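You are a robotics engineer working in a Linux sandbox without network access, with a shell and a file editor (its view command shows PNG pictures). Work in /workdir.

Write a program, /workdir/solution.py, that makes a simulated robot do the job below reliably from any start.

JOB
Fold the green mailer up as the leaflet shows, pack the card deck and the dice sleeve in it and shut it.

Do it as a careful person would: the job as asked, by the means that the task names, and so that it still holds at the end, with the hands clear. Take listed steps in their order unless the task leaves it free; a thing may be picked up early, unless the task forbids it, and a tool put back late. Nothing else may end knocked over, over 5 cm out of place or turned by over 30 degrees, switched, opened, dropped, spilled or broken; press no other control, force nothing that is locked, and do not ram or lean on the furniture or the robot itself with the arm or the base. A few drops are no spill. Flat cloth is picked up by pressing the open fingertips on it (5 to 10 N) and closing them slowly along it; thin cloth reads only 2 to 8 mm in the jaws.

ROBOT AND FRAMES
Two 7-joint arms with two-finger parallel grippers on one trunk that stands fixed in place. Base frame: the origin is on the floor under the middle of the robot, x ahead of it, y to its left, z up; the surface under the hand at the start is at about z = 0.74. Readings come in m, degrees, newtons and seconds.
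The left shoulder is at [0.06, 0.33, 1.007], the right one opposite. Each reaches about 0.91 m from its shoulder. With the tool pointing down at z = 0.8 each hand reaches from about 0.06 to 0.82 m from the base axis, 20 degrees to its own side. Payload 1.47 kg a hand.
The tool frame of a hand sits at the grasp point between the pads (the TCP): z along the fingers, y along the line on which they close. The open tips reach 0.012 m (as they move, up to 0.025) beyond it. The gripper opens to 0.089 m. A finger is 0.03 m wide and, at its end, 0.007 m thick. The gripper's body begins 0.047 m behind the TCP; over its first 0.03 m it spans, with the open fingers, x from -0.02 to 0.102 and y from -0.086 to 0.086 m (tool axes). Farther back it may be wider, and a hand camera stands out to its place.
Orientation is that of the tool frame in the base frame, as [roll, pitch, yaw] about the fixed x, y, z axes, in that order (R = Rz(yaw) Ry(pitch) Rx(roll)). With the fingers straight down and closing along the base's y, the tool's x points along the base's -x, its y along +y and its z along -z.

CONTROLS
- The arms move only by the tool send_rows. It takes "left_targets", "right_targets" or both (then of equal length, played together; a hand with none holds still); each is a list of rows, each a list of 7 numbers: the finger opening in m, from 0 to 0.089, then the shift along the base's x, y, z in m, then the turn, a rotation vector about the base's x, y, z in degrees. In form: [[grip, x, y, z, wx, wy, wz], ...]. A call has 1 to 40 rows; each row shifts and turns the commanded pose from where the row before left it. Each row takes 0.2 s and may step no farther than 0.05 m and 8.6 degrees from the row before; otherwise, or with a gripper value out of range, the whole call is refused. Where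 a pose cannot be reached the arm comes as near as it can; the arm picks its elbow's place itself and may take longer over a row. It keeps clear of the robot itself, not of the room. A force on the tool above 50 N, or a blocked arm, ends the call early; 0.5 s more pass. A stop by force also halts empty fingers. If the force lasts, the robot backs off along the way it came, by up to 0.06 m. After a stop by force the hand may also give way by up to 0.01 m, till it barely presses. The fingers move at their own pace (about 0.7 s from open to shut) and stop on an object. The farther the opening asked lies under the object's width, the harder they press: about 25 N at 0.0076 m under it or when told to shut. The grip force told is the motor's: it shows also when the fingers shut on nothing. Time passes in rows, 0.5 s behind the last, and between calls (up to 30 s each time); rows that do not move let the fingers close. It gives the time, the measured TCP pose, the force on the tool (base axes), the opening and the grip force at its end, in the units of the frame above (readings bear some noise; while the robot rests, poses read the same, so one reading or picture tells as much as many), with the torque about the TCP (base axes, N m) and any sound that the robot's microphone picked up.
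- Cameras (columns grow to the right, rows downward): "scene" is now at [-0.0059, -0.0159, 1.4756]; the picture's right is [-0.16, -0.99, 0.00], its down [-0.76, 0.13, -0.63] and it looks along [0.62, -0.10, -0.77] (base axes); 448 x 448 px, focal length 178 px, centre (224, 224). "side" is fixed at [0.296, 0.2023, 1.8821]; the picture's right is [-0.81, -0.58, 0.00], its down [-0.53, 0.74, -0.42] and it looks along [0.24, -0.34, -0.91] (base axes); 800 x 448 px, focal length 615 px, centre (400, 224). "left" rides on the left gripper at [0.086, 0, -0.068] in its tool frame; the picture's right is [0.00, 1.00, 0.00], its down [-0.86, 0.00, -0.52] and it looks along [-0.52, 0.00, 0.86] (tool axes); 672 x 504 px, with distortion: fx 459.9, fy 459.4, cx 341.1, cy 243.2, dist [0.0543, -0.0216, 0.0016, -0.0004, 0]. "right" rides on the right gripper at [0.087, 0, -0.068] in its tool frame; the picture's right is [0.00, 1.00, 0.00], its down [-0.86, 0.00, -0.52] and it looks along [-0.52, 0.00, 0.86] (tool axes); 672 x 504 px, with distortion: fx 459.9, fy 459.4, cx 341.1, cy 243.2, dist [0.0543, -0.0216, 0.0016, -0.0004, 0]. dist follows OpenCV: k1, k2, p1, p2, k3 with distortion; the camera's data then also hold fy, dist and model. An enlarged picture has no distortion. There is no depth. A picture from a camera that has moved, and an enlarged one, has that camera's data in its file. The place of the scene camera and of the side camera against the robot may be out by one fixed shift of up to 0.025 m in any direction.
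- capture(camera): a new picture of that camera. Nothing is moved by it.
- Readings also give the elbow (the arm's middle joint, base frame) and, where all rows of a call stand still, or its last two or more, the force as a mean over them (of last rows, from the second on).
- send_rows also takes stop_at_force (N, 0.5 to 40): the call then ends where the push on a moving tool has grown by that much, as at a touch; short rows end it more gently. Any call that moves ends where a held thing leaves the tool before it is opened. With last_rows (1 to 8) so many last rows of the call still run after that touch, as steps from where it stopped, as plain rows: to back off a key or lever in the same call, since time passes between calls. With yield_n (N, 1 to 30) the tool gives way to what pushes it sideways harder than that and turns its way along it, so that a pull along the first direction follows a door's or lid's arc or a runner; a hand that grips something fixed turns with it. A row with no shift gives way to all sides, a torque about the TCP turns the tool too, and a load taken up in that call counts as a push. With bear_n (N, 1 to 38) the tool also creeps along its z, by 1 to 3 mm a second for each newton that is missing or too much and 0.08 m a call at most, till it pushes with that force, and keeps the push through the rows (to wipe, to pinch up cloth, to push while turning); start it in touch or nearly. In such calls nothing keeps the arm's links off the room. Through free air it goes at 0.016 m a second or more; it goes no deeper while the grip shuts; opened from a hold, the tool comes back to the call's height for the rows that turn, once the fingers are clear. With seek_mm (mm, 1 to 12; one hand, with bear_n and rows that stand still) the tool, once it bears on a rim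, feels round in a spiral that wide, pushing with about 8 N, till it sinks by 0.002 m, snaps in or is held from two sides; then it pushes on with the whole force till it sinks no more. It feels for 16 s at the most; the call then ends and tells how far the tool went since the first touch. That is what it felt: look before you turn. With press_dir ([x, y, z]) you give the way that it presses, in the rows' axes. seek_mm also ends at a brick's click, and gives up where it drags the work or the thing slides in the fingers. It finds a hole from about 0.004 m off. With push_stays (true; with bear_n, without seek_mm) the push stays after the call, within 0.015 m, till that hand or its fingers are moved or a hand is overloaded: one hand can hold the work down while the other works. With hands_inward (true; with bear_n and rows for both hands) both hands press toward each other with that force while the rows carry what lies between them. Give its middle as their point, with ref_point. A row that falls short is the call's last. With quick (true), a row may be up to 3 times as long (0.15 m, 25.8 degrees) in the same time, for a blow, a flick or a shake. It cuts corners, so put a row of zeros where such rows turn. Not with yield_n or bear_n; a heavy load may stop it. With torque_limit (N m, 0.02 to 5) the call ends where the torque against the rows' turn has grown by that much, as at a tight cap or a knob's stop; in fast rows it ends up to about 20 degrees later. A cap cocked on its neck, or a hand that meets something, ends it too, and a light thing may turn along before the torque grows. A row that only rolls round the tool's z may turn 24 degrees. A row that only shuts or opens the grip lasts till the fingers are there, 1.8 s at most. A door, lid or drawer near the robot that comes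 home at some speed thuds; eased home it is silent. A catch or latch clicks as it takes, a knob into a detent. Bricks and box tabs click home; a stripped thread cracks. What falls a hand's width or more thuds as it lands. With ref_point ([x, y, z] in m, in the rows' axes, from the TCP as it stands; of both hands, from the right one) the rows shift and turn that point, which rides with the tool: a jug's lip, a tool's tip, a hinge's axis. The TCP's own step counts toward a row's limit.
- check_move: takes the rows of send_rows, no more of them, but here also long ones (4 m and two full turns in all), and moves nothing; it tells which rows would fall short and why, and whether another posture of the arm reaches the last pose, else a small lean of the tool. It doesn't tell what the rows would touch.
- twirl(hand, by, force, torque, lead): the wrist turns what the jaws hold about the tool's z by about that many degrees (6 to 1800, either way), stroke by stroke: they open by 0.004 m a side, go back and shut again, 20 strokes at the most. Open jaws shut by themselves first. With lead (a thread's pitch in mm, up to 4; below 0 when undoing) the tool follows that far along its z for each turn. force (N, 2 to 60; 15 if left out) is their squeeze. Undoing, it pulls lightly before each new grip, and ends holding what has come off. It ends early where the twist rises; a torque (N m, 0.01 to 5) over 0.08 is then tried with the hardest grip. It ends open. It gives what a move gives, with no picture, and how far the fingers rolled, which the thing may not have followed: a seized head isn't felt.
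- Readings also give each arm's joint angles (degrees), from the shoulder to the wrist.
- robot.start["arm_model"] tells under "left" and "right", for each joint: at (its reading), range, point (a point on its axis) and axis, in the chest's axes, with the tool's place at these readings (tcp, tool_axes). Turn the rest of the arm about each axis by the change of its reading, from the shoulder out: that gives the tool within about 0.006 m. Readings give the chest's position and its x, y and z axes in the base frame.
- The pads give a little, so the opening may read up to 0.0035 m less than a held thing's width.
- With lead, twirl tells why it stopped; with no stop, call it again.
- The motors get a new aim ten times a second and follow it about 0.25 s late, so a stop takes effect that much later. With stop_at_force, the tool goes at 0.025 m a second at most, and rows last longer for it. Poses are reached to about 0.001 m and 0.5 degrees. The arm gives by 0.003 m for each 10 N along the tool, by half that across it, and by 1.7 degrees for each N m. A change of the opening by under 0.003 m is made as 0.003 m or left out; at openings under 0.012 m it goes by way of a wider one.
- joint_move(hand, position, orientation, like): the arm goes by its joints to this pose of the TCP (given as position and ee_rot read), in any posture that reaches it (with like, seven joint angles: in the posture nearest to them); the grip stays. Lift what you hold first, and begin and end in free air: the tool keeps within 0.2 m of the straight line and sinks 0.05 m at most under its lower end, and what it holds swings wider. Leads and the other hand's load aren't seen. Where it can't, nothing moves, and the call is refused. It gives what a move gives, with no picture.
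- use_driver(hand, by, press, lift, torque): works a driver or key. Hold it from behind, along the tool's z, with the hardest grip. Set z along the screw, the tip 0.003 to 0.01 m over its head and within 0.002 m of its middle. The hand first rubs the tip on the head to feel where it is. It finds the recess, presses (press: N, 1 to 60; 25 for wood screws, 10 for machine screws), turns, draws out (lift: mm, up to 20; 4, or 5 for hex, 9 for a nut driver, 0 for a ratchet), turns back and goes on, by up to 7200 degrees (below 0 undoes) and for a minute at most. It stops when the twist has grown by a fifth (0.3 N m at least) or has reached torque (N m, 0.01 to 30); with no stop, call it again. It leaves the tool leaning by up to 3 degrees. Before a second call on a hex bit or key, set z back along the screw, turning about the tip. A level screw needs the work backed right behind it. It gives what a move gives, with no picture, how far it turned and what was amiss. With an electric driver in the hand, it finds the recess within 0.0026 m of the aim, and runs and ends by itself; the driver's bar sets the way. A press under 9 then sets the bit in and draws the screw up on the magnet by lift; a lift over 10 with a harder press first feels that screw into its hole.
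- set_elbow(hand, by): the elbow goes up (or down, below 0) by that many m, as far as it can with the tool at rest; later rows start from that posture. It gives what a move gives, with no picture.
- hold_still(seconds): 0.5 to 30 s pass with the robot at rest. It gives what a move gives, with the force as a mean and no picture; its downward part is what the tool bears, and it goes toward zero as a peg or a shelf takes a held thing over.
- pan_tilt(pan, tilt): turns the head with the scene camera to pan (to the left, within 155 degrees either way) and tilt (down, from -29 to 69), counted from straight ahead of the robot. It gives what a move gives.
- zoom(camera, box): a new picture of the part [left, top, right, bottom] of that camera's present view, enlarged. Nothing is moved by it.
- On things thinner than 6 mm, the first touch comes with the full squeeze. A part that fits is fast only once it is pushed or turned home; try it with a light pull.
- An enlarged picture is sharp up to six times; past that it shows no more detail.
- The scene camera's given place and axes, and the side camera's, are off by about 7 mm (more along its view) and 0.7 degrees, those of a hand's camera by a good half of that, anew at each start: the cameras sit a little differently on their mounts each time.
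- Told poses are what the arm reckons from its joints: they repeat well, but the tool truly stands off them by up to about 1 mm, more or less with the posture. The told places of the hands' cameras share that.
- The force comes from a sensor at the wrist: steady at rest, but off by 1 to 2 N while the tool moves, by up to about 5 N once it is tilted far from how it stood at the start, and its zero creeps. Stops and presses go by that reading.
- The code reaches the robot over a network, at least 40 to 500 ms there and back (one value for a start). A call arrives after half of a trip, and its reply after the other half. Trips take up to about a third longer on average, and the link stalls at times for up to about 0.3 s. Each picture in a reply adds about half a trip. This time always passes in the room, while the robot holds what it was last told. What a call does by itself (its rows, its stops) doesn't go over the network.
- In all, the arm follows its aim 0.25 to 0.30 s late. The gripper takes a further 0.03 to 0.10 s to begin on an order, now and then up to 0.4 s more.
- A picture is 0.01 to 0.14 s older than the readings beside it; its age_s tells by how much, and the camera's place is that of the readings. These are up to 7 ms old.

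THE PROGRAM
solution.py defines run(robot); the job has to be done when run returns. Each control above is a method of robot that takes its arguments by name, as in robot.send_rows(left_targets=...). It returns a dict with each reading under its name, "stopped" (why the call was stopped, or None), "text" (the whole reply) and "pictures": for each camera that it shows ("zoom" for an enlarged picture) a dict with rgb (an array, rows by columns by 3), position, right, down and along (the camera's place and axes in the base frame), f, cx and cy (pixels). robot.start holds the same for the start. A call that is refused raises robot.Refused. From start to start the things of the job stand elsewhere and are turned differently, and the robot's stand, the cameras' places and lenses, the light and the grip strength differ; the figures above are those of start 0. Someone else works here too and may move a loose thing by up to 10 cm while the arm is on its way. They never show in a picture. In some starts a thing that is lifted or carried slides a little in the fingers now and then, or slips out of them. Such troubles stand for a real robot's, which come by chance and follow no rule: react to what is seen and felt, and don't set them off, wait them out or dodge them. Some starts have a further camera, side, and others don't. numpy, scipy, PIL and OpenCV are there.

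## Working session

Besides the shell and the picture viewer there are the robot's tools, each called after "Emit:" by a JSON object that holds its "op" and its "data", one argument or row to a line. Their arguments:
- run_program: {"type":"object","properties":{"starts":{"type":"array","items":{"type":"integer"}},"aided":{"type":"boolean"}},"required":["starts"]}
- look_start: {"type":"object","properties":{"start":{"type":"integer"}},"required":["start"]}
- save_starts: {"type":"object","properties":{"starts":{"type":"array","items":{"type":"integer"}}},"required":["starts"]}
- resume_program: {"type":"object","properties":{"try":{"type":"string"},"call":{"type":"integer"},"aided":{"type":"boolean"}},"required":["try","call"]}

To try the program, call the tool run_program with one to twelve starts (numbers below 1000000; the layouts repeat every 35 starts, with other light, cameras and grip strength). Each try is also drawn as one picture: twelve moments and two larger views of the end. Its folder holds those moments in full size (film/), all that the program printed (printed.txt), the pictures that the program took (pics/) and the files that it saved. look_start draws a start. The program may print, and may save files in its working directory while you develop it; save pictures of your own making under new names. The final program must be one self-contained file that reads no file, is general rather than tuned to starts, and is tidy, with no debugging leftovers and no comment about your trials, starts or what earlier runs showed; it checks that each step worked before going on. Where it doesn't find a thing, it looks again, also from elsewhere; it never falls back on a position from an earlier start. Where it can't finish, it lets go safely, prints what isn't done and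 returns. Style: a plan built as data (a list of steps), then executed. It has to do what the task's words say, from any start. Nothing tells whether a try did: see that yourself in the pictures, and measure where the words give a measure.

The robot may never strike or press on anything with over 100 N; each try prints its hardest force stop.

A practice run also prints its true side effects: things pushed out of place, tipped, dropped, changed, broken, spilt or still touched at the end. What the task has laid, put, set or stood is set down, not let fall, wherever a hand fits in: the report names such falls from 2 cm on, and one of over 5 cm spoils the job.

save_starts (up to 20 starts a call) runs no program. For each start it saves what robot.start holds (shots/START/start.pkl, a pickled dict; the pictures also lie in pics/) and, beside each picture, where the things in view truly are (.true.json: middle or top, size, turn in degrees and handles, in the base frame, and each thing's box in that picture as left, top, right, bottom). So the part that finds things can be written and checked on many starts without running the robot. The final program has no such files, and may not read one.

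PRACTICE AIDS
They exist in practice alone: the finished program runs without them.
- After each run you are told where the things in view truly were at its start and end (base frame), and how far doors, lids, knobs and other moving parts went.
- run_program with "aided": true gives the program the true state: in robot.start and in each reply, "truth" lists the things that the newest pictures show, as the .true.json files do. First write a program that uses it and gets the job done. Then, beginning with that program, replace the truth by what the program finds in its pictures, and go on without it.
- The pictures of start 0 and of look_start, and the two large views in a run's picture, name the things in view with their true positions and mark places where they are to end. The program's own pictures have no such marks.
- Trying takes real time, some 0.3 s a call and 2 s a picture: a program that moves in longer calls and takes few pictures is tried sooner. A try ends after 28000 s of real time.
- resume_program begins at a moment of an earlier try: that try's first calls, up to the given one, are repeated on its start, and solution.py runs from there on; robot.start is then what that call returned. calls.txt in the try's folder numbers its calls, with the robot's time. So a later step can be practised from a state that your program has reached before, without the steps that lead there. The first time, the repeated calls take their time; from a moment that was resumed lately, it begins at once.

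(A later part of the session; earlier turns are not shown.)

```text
truly, parts that move: green mailer left inner wall turns from 90 (shut) to 0 (open) degrees: 0 at the start, 0 to 106.9 on the way, 92.2 at the end; green mailer left front ear turns from 90 (shut) to 0 (open) degrees: -0 at the start, -9.6 to 168.3 on the way, 89.5 at the end; green mailer left wall top turns from 90 (shut) to 0 (open) degrees: 0 at the start, 0 to 103.8 on the way, 87.8 at the end; green mailer left outer wall turns from 90 (shut) to 0 (open) degrees: -0 at the start, -0 to 90.4 on the way, 89.6 at the end; green mailer left back ear turns from 90 (shut) to 0 (open) degrees: 0 at the start, -1.2 to 154.2 on the way, 89.5 at the end; green mailer right front ear turns from 90 (shut) to 0 (open) degrees: -0 at the start, -9.6 to 165.1 on the way, 89.6 at the end; green mailer front wall turns from 90 (shut) to 0 (open) degrees: 0 at the start, 0 to 145.6 on the way, 89.2 at the end; green mailer right wall top turns from 90 (shut) to 0 (open) degrees: 0 at the start, 0 to 103.2 on the way, 88.1 at the end
Could not put the card deck aside: the left hand shut to 49.0 mm and missed its hold
Could not pack the dice sleeve: the dice sleeve slipped out
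The mailer is folded, packed and shut.

start 233: the program ran to its end; ended at 1012 s after 530 calls; force stops 0; side effects: none; picture: runs/080_start233/film.png
truly, at the start (base frame, m): green mailer middle [0.466, -0.051, 0.741], turned -95.0 degrees; card deck middle [0.615, 0.288, 0.749], turned 54.0 degrees; green mailer inside top [0.47, -0.051, 0.742], turned -95.0 degrees; dice sleeve middle [0.534, -0.392, 0.751], turned 58.0 degrees; green mailer right inner wall middle [0.449, -0.238, 0.741], turned to 0.0 degrees (shut 90.0, open 0.0); green mailer right wall top middle [0.452, -0.206, 0.741], turned to 0.0 degrees (shut 90.0, open 0.0); green mailer left inner wall middle [0.483, 0.136, 0.741], turned to 0.0 degrees (shut 90.0, open 0.0); green mailer right outer wall middle [0.455, -0.172, 0.741], turned to -0.0 degrees (shut 90.0, open 0.0); green mailer left wall top middle [0.48, 0.104, 0.741], turned to 0.0 degrees (shut 90.0, open 0.0); green mailer left outer wall middle [0.477, 0.071, 0.741], turned to -0.0 degrees (shut 90.0, open 0.0); green mailer left front ear middle [0.394, 0.068, 0.741], turned to -0.0 degrees (shut 90.0, open 0.0); green mailer right front ear middle [0.373, -0.155, 0.741], turned to -0.0 degrees (shut 90.0, open 0.0); green mailer right back ear middle [0.538, -0.17, 0.741], turned to 0.0 degrees (shut 90.0, open 0.0); green mailer left back ear middle [0.559, 0.053, 0.741], turned to 0.0 degrees (shut 90.0, open 0.0); green mailer front wall middle [0.382, -0.043, 0.741], turned to 0.0 degrees (shut 90.0, open 0.0); green mailer right lid wing middle [0.625, -0.172, 0.741], turned to 0.0 degrees (shut 90.0, open 0.0)
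truly, at the end (base frame, m): green mailer middle [0.514, 0.004, 0.741], turned -89.0 degrees; green mailer inside top [0.518, 0.004, 0.742], turned -89.0 degrees; dice sleeve middle [0.5, 0.005, 0.772], turned 91.0 degrees; green mailer right wall top middle [0.515, -0.085, 0.803], turned to 90.4 degrees (shut 90.0, open 0.0); green mailer left wall top middle [0.513, 0.093, 0.803], turned to 90.7 degrees (shut 90.0, open 0.0); green mailer right outer wall middle [0.516, -0.087, 0.772], turned to 89.6 degrees (shut 90.0, open 0.0); green mailer left outer wall middle [0.513, 0.095, 0.772], turned to 89.6 degrees (shut 90.0, open 0.0); green mailer right inner wall middle [0.515, -0.082, 0.773], turned to 89.7 degrees (shut 90.0, open 0.0); green mailer left inner wall middle [0.513, 0.09, 0.772], turned to 89.3 degrees (shut 90.0, open 0.0); green mailer right front ear middle [0.485, -0.085, 0.771], turned to 89.6 degrees (shut 90.0, open 0.0); green mailer left lid wing middle [0.513, 0.083, 0.778], turned to 98.3 degrees (shut 90.0, open 0.0); green mailer right lid wing middle [0.515, -0.073, 0.778], turned to 103.2 degrees (shut 90.0, open 0.0); green mailer right back ear middle [0.545, -0.084, 0.77], turned to 89.5 degrees (shut 90.0, open 0.0); green mailer left back ear middle [0.543, 0.093, 0.77], turned to 89.5 degrees (shut 90.0, open 0.0); green mailer left front ear middle [0.483, 0.092, 0.771], turned to 89.5 degrees (shut 90.0, open 0.0); green mailer lid middle [0.514, 0.004, 0.801], turned to 91.3 degrees (shut 90.0, open 0.0)
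truly, parts that move: green mailer right inner wall turns from 90 (shut) to 0 (open) degrees: 0 at the start, 0 to 106.9 on the way, 89.7 at the end; green mailer right wall top turns from 90 (shut) to 0 (open) degrees: 0 at the start, 0 to 103.2 on the way, 90.4 at the end; green mailer left inner wall turns from 90 (shut) to 0 (open) degrees: 0 at the start, 0 to 106.2 on the way, 89.3 at the end; green mailer right outer wall turns from 90 (shut) to 0 (open) degrees: -0 at the start, -0 to 90.4 on the way, 89.6 at the end; green mailer left wall top turns from 90 (shut) to 0 (open) degrees: 0 at the start, 0 to 103.3 on the way, 90.7 at the end; green mailer left outer wall turns from 90 (shut) to 0 (open) degrees: -0 at the start, -0 to 90.4 on the way, 89.6 at the end; green mailer left front ear turns from 90 (shut) to 0 (open) degrees: -0 at the start, -10.1 to 166.8 on the way, 89.5 at the end; green mailer right front ear turns from 90 (shut) to 0 (open) degrees: -0 at the start, -10.1 to 167.1 on the way, 89.6 at the end
The mailer is folded, packed and shut.
```

```bash
cd /workdir; cat dev/ends.py; python3 dev/ends.py 080
```

```text
import sys,glob,json,numpy as np,cv2
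def crop(png,centre,half=105,size=200):
    j=json.load(open(png[:-4]+'.json')); im=cv2.imread(png)
    d=np.array(centre)-np.array(j['position']); z=d@np.array(j['along'])
    u=j['cx']+j['f']*(d@np.array(j['right']))/z; v=j['cy']+j['f']*(d@np.array(j['down']))/z
    h=half*j['f']/z/1000*1.15
    M=np.array([[size/2/h,0,size/2-u*size/2/h],[0,size/2/h,size/2-v*size/2/h]])
    out=cv2.warpAffine(im,M,(size,size))
    return np.clip((out/255.)**0.7*255,0,255).astype(np.uint8)
cells=[]
for d in sorted(glob.glob('runs/'+sys.argv[1]+'*')):
    P=sorted(glob.glob(d+'/pics/*_left.png'),key=lambda p:int(p.split('/')[-1].split('_')[0]))
    R=sorted(glob.glob(d+'/pics/*_right.png'),key=lambda p:int(p.split('/')[-1].split('_')[0]))
    row=np.hstack([crop(p,(0.513,0.004,0.78)) for p in (R[-3],P[-1],R[-1])])
    cv2.putText(row,d.split('_')[-1],(4,16),0,0.55,(255,255,255),2); cells.append(row)
if len(cells)%2: cells.append(cells[0]*0)
cv2.imwrite('/tmp/ends.png',np.vstack([np.hstack(cells[i:i+2]) for i in range(0,len(cells),2)]))
```

View /tmp/ends.png

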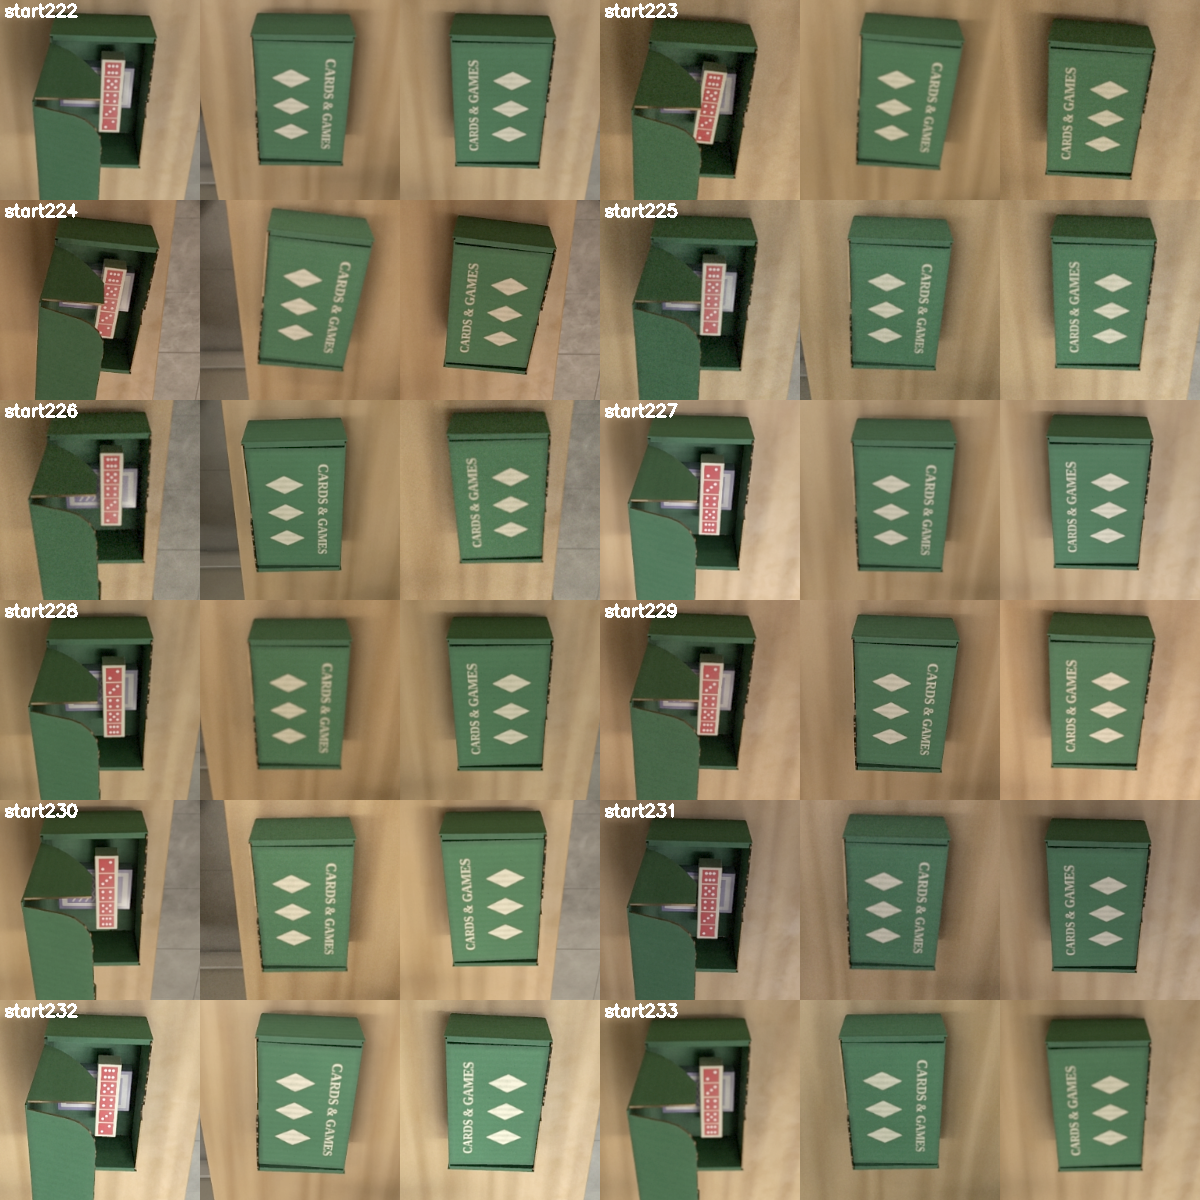

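```bash
cd /workdir; cmp solution.py runs/080_start222/solution.py && cmp solution.py dev/final_v4.py && echo same; wc -l solution.py; grep -nE "open\(|pickle|truth|imwrite|imread|start [0-9]|trial|debug|TODO" solution.py; grep -n "print(" solution.py; grep -n "#" solution.py | grep -v -- "------" | cut -c1-150; ls runs | head -4; head -3 runs/001*/printed.txt | cut -c1-150; wc -l runs/001*/calls.txt; python3 dev/ends.py 074
```

```text
same
1587 solution.py
1581:            print(f"Could not {name}: {trouble}")
1586:        print(f"Could not take the hands clear: {trouble}")
1587:    print("Not done: " + "; ".join(step[0] for step in steps) if steps else "The mailer is folded, packed and shut.")
24:TABLE = 740.0   # height of the table's top
25:CARD = 1.5      # thickness of the card
26:CREASING = 45   # seconds for which a wall is held bent over, so that it springs back to upright
27:TRIES = 6       # how often a step is tried before the job is given up
28:DOWN, OUTWARD, INWARD, FORWARD = (0, 0, -1), (1, 0, 0), (-1, 0, 0), (0, -1, 0)   # for the mailer's right half
179:    edge = (("green",), ("wood",), ("greenness",))   # colours inside and outside the outline, and what falls across it
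347:                # Lifting off a panel also counts as losing a held thing; a true loss shows in the jaws' width.
592:    fits = [(least, pose, angles)]   # the least quality that counts, and what is kept if none reaches it
622:    if flat:   # the flat blank looks much the same end for end
667:HOME = on_table(510, 0, -90)   # where both hands reach the mailer well for packing and shutting
678:        self.edge = None                      # x of the table's front edge
679:        self.holds = {}                       # side -> the panel or the item in that hand
680:        self.sight, self.sighted = [], None   # the latest views, and the last move before them
755:        least = 0.58 if self.holds else 0.68   # a hand on the mailer hides a part of it, but keeps it in place
920:    shares = np.linspace(0, 1.1, int(max(distance / 10, angle / 4)) + 3)   # the card lags behind the tips
1029:    # Each way is a list of the finger tip's (u, distance from the middle along v, z).
1044:            arms.wait(15)   # this wall gives way, and an ear that springs back too far wedges the side flap
1114:    twist = 10 if mailer.curled(side) else 22   # a wing is within reach only while the mailer stands nearly square
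1344:# The angles at which the lid's flaps pass into the tray.
1462:        arms.go(LEFT, grip(55) @ shift(-50, 0, 0), grip(125) @ shift(-50, 0, 0), step=15)   # round the wing
002_start0
003_start14
004_start17
005_start17head: cannot open 'runs/001*/printed.txt' for reading: No such file or directory
wc: 'runs/001*/calls.txt': No such file or directory
```

View /tmp/ends.png

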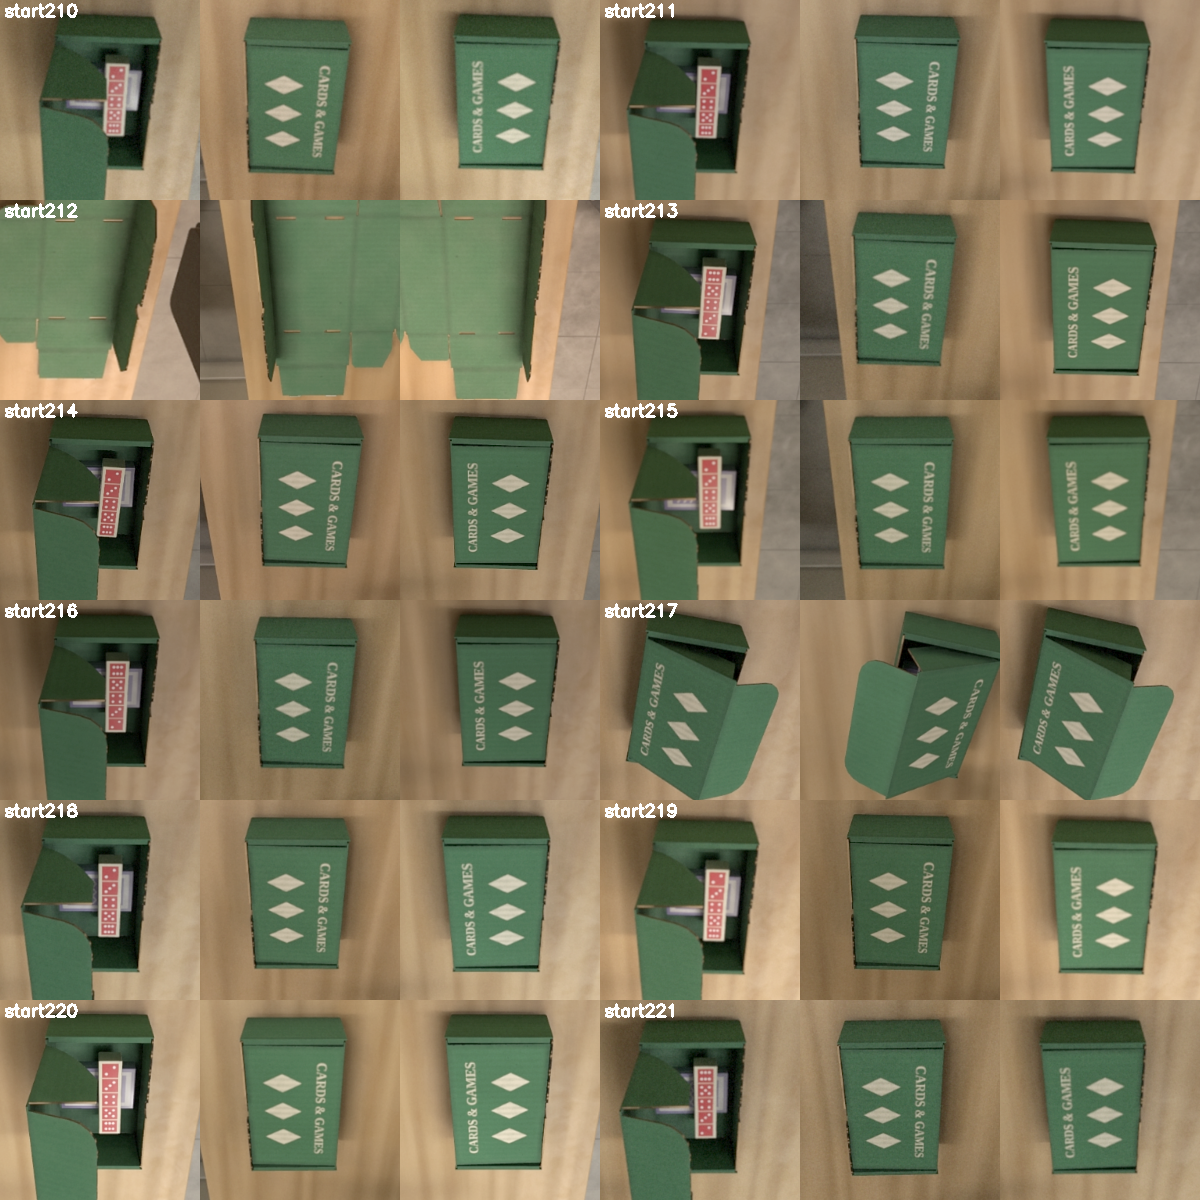

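View /workdir/runs/080_start225/film.png

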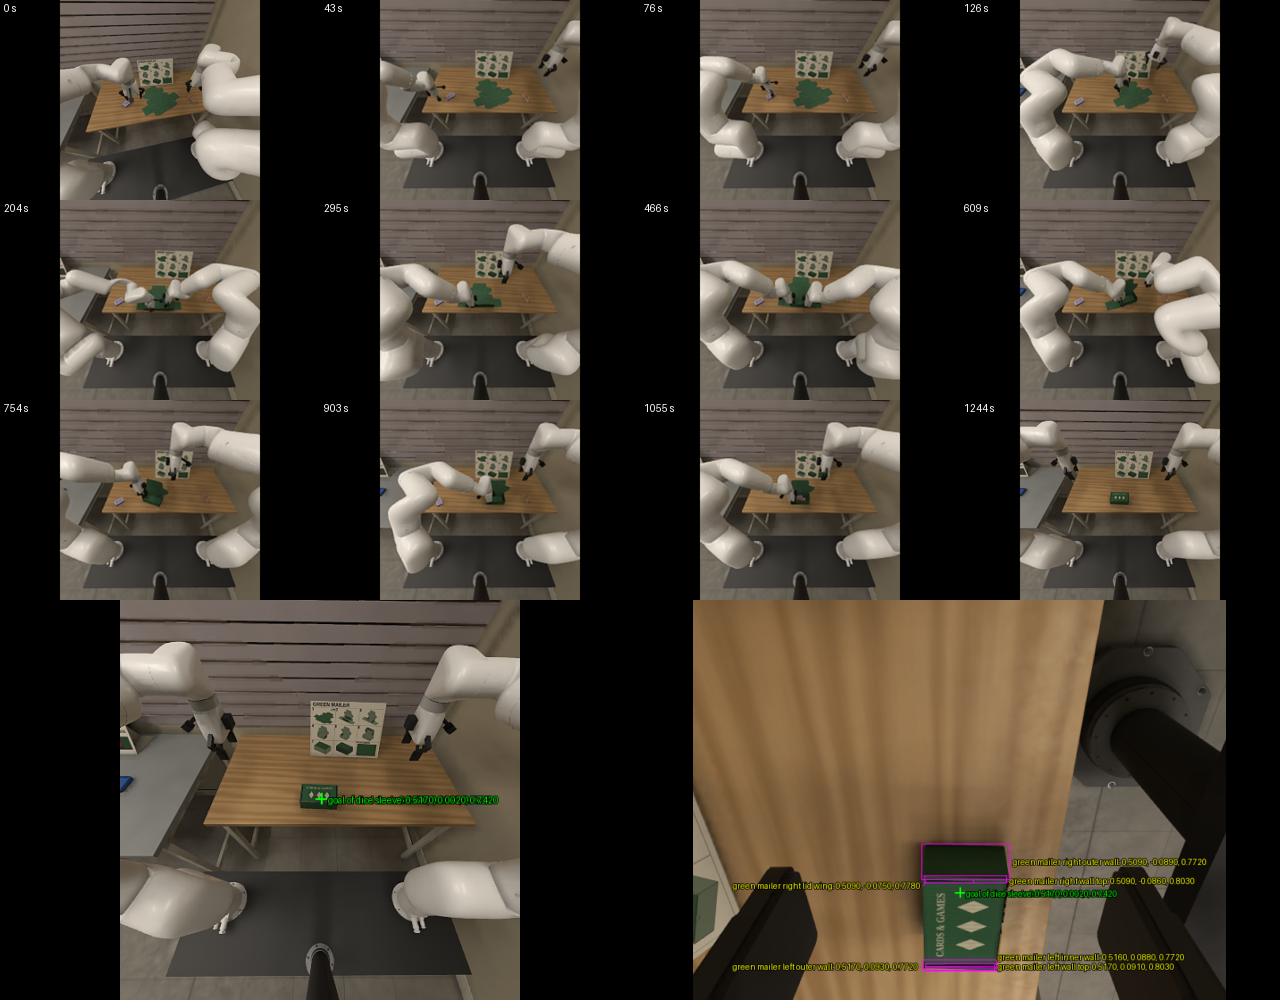

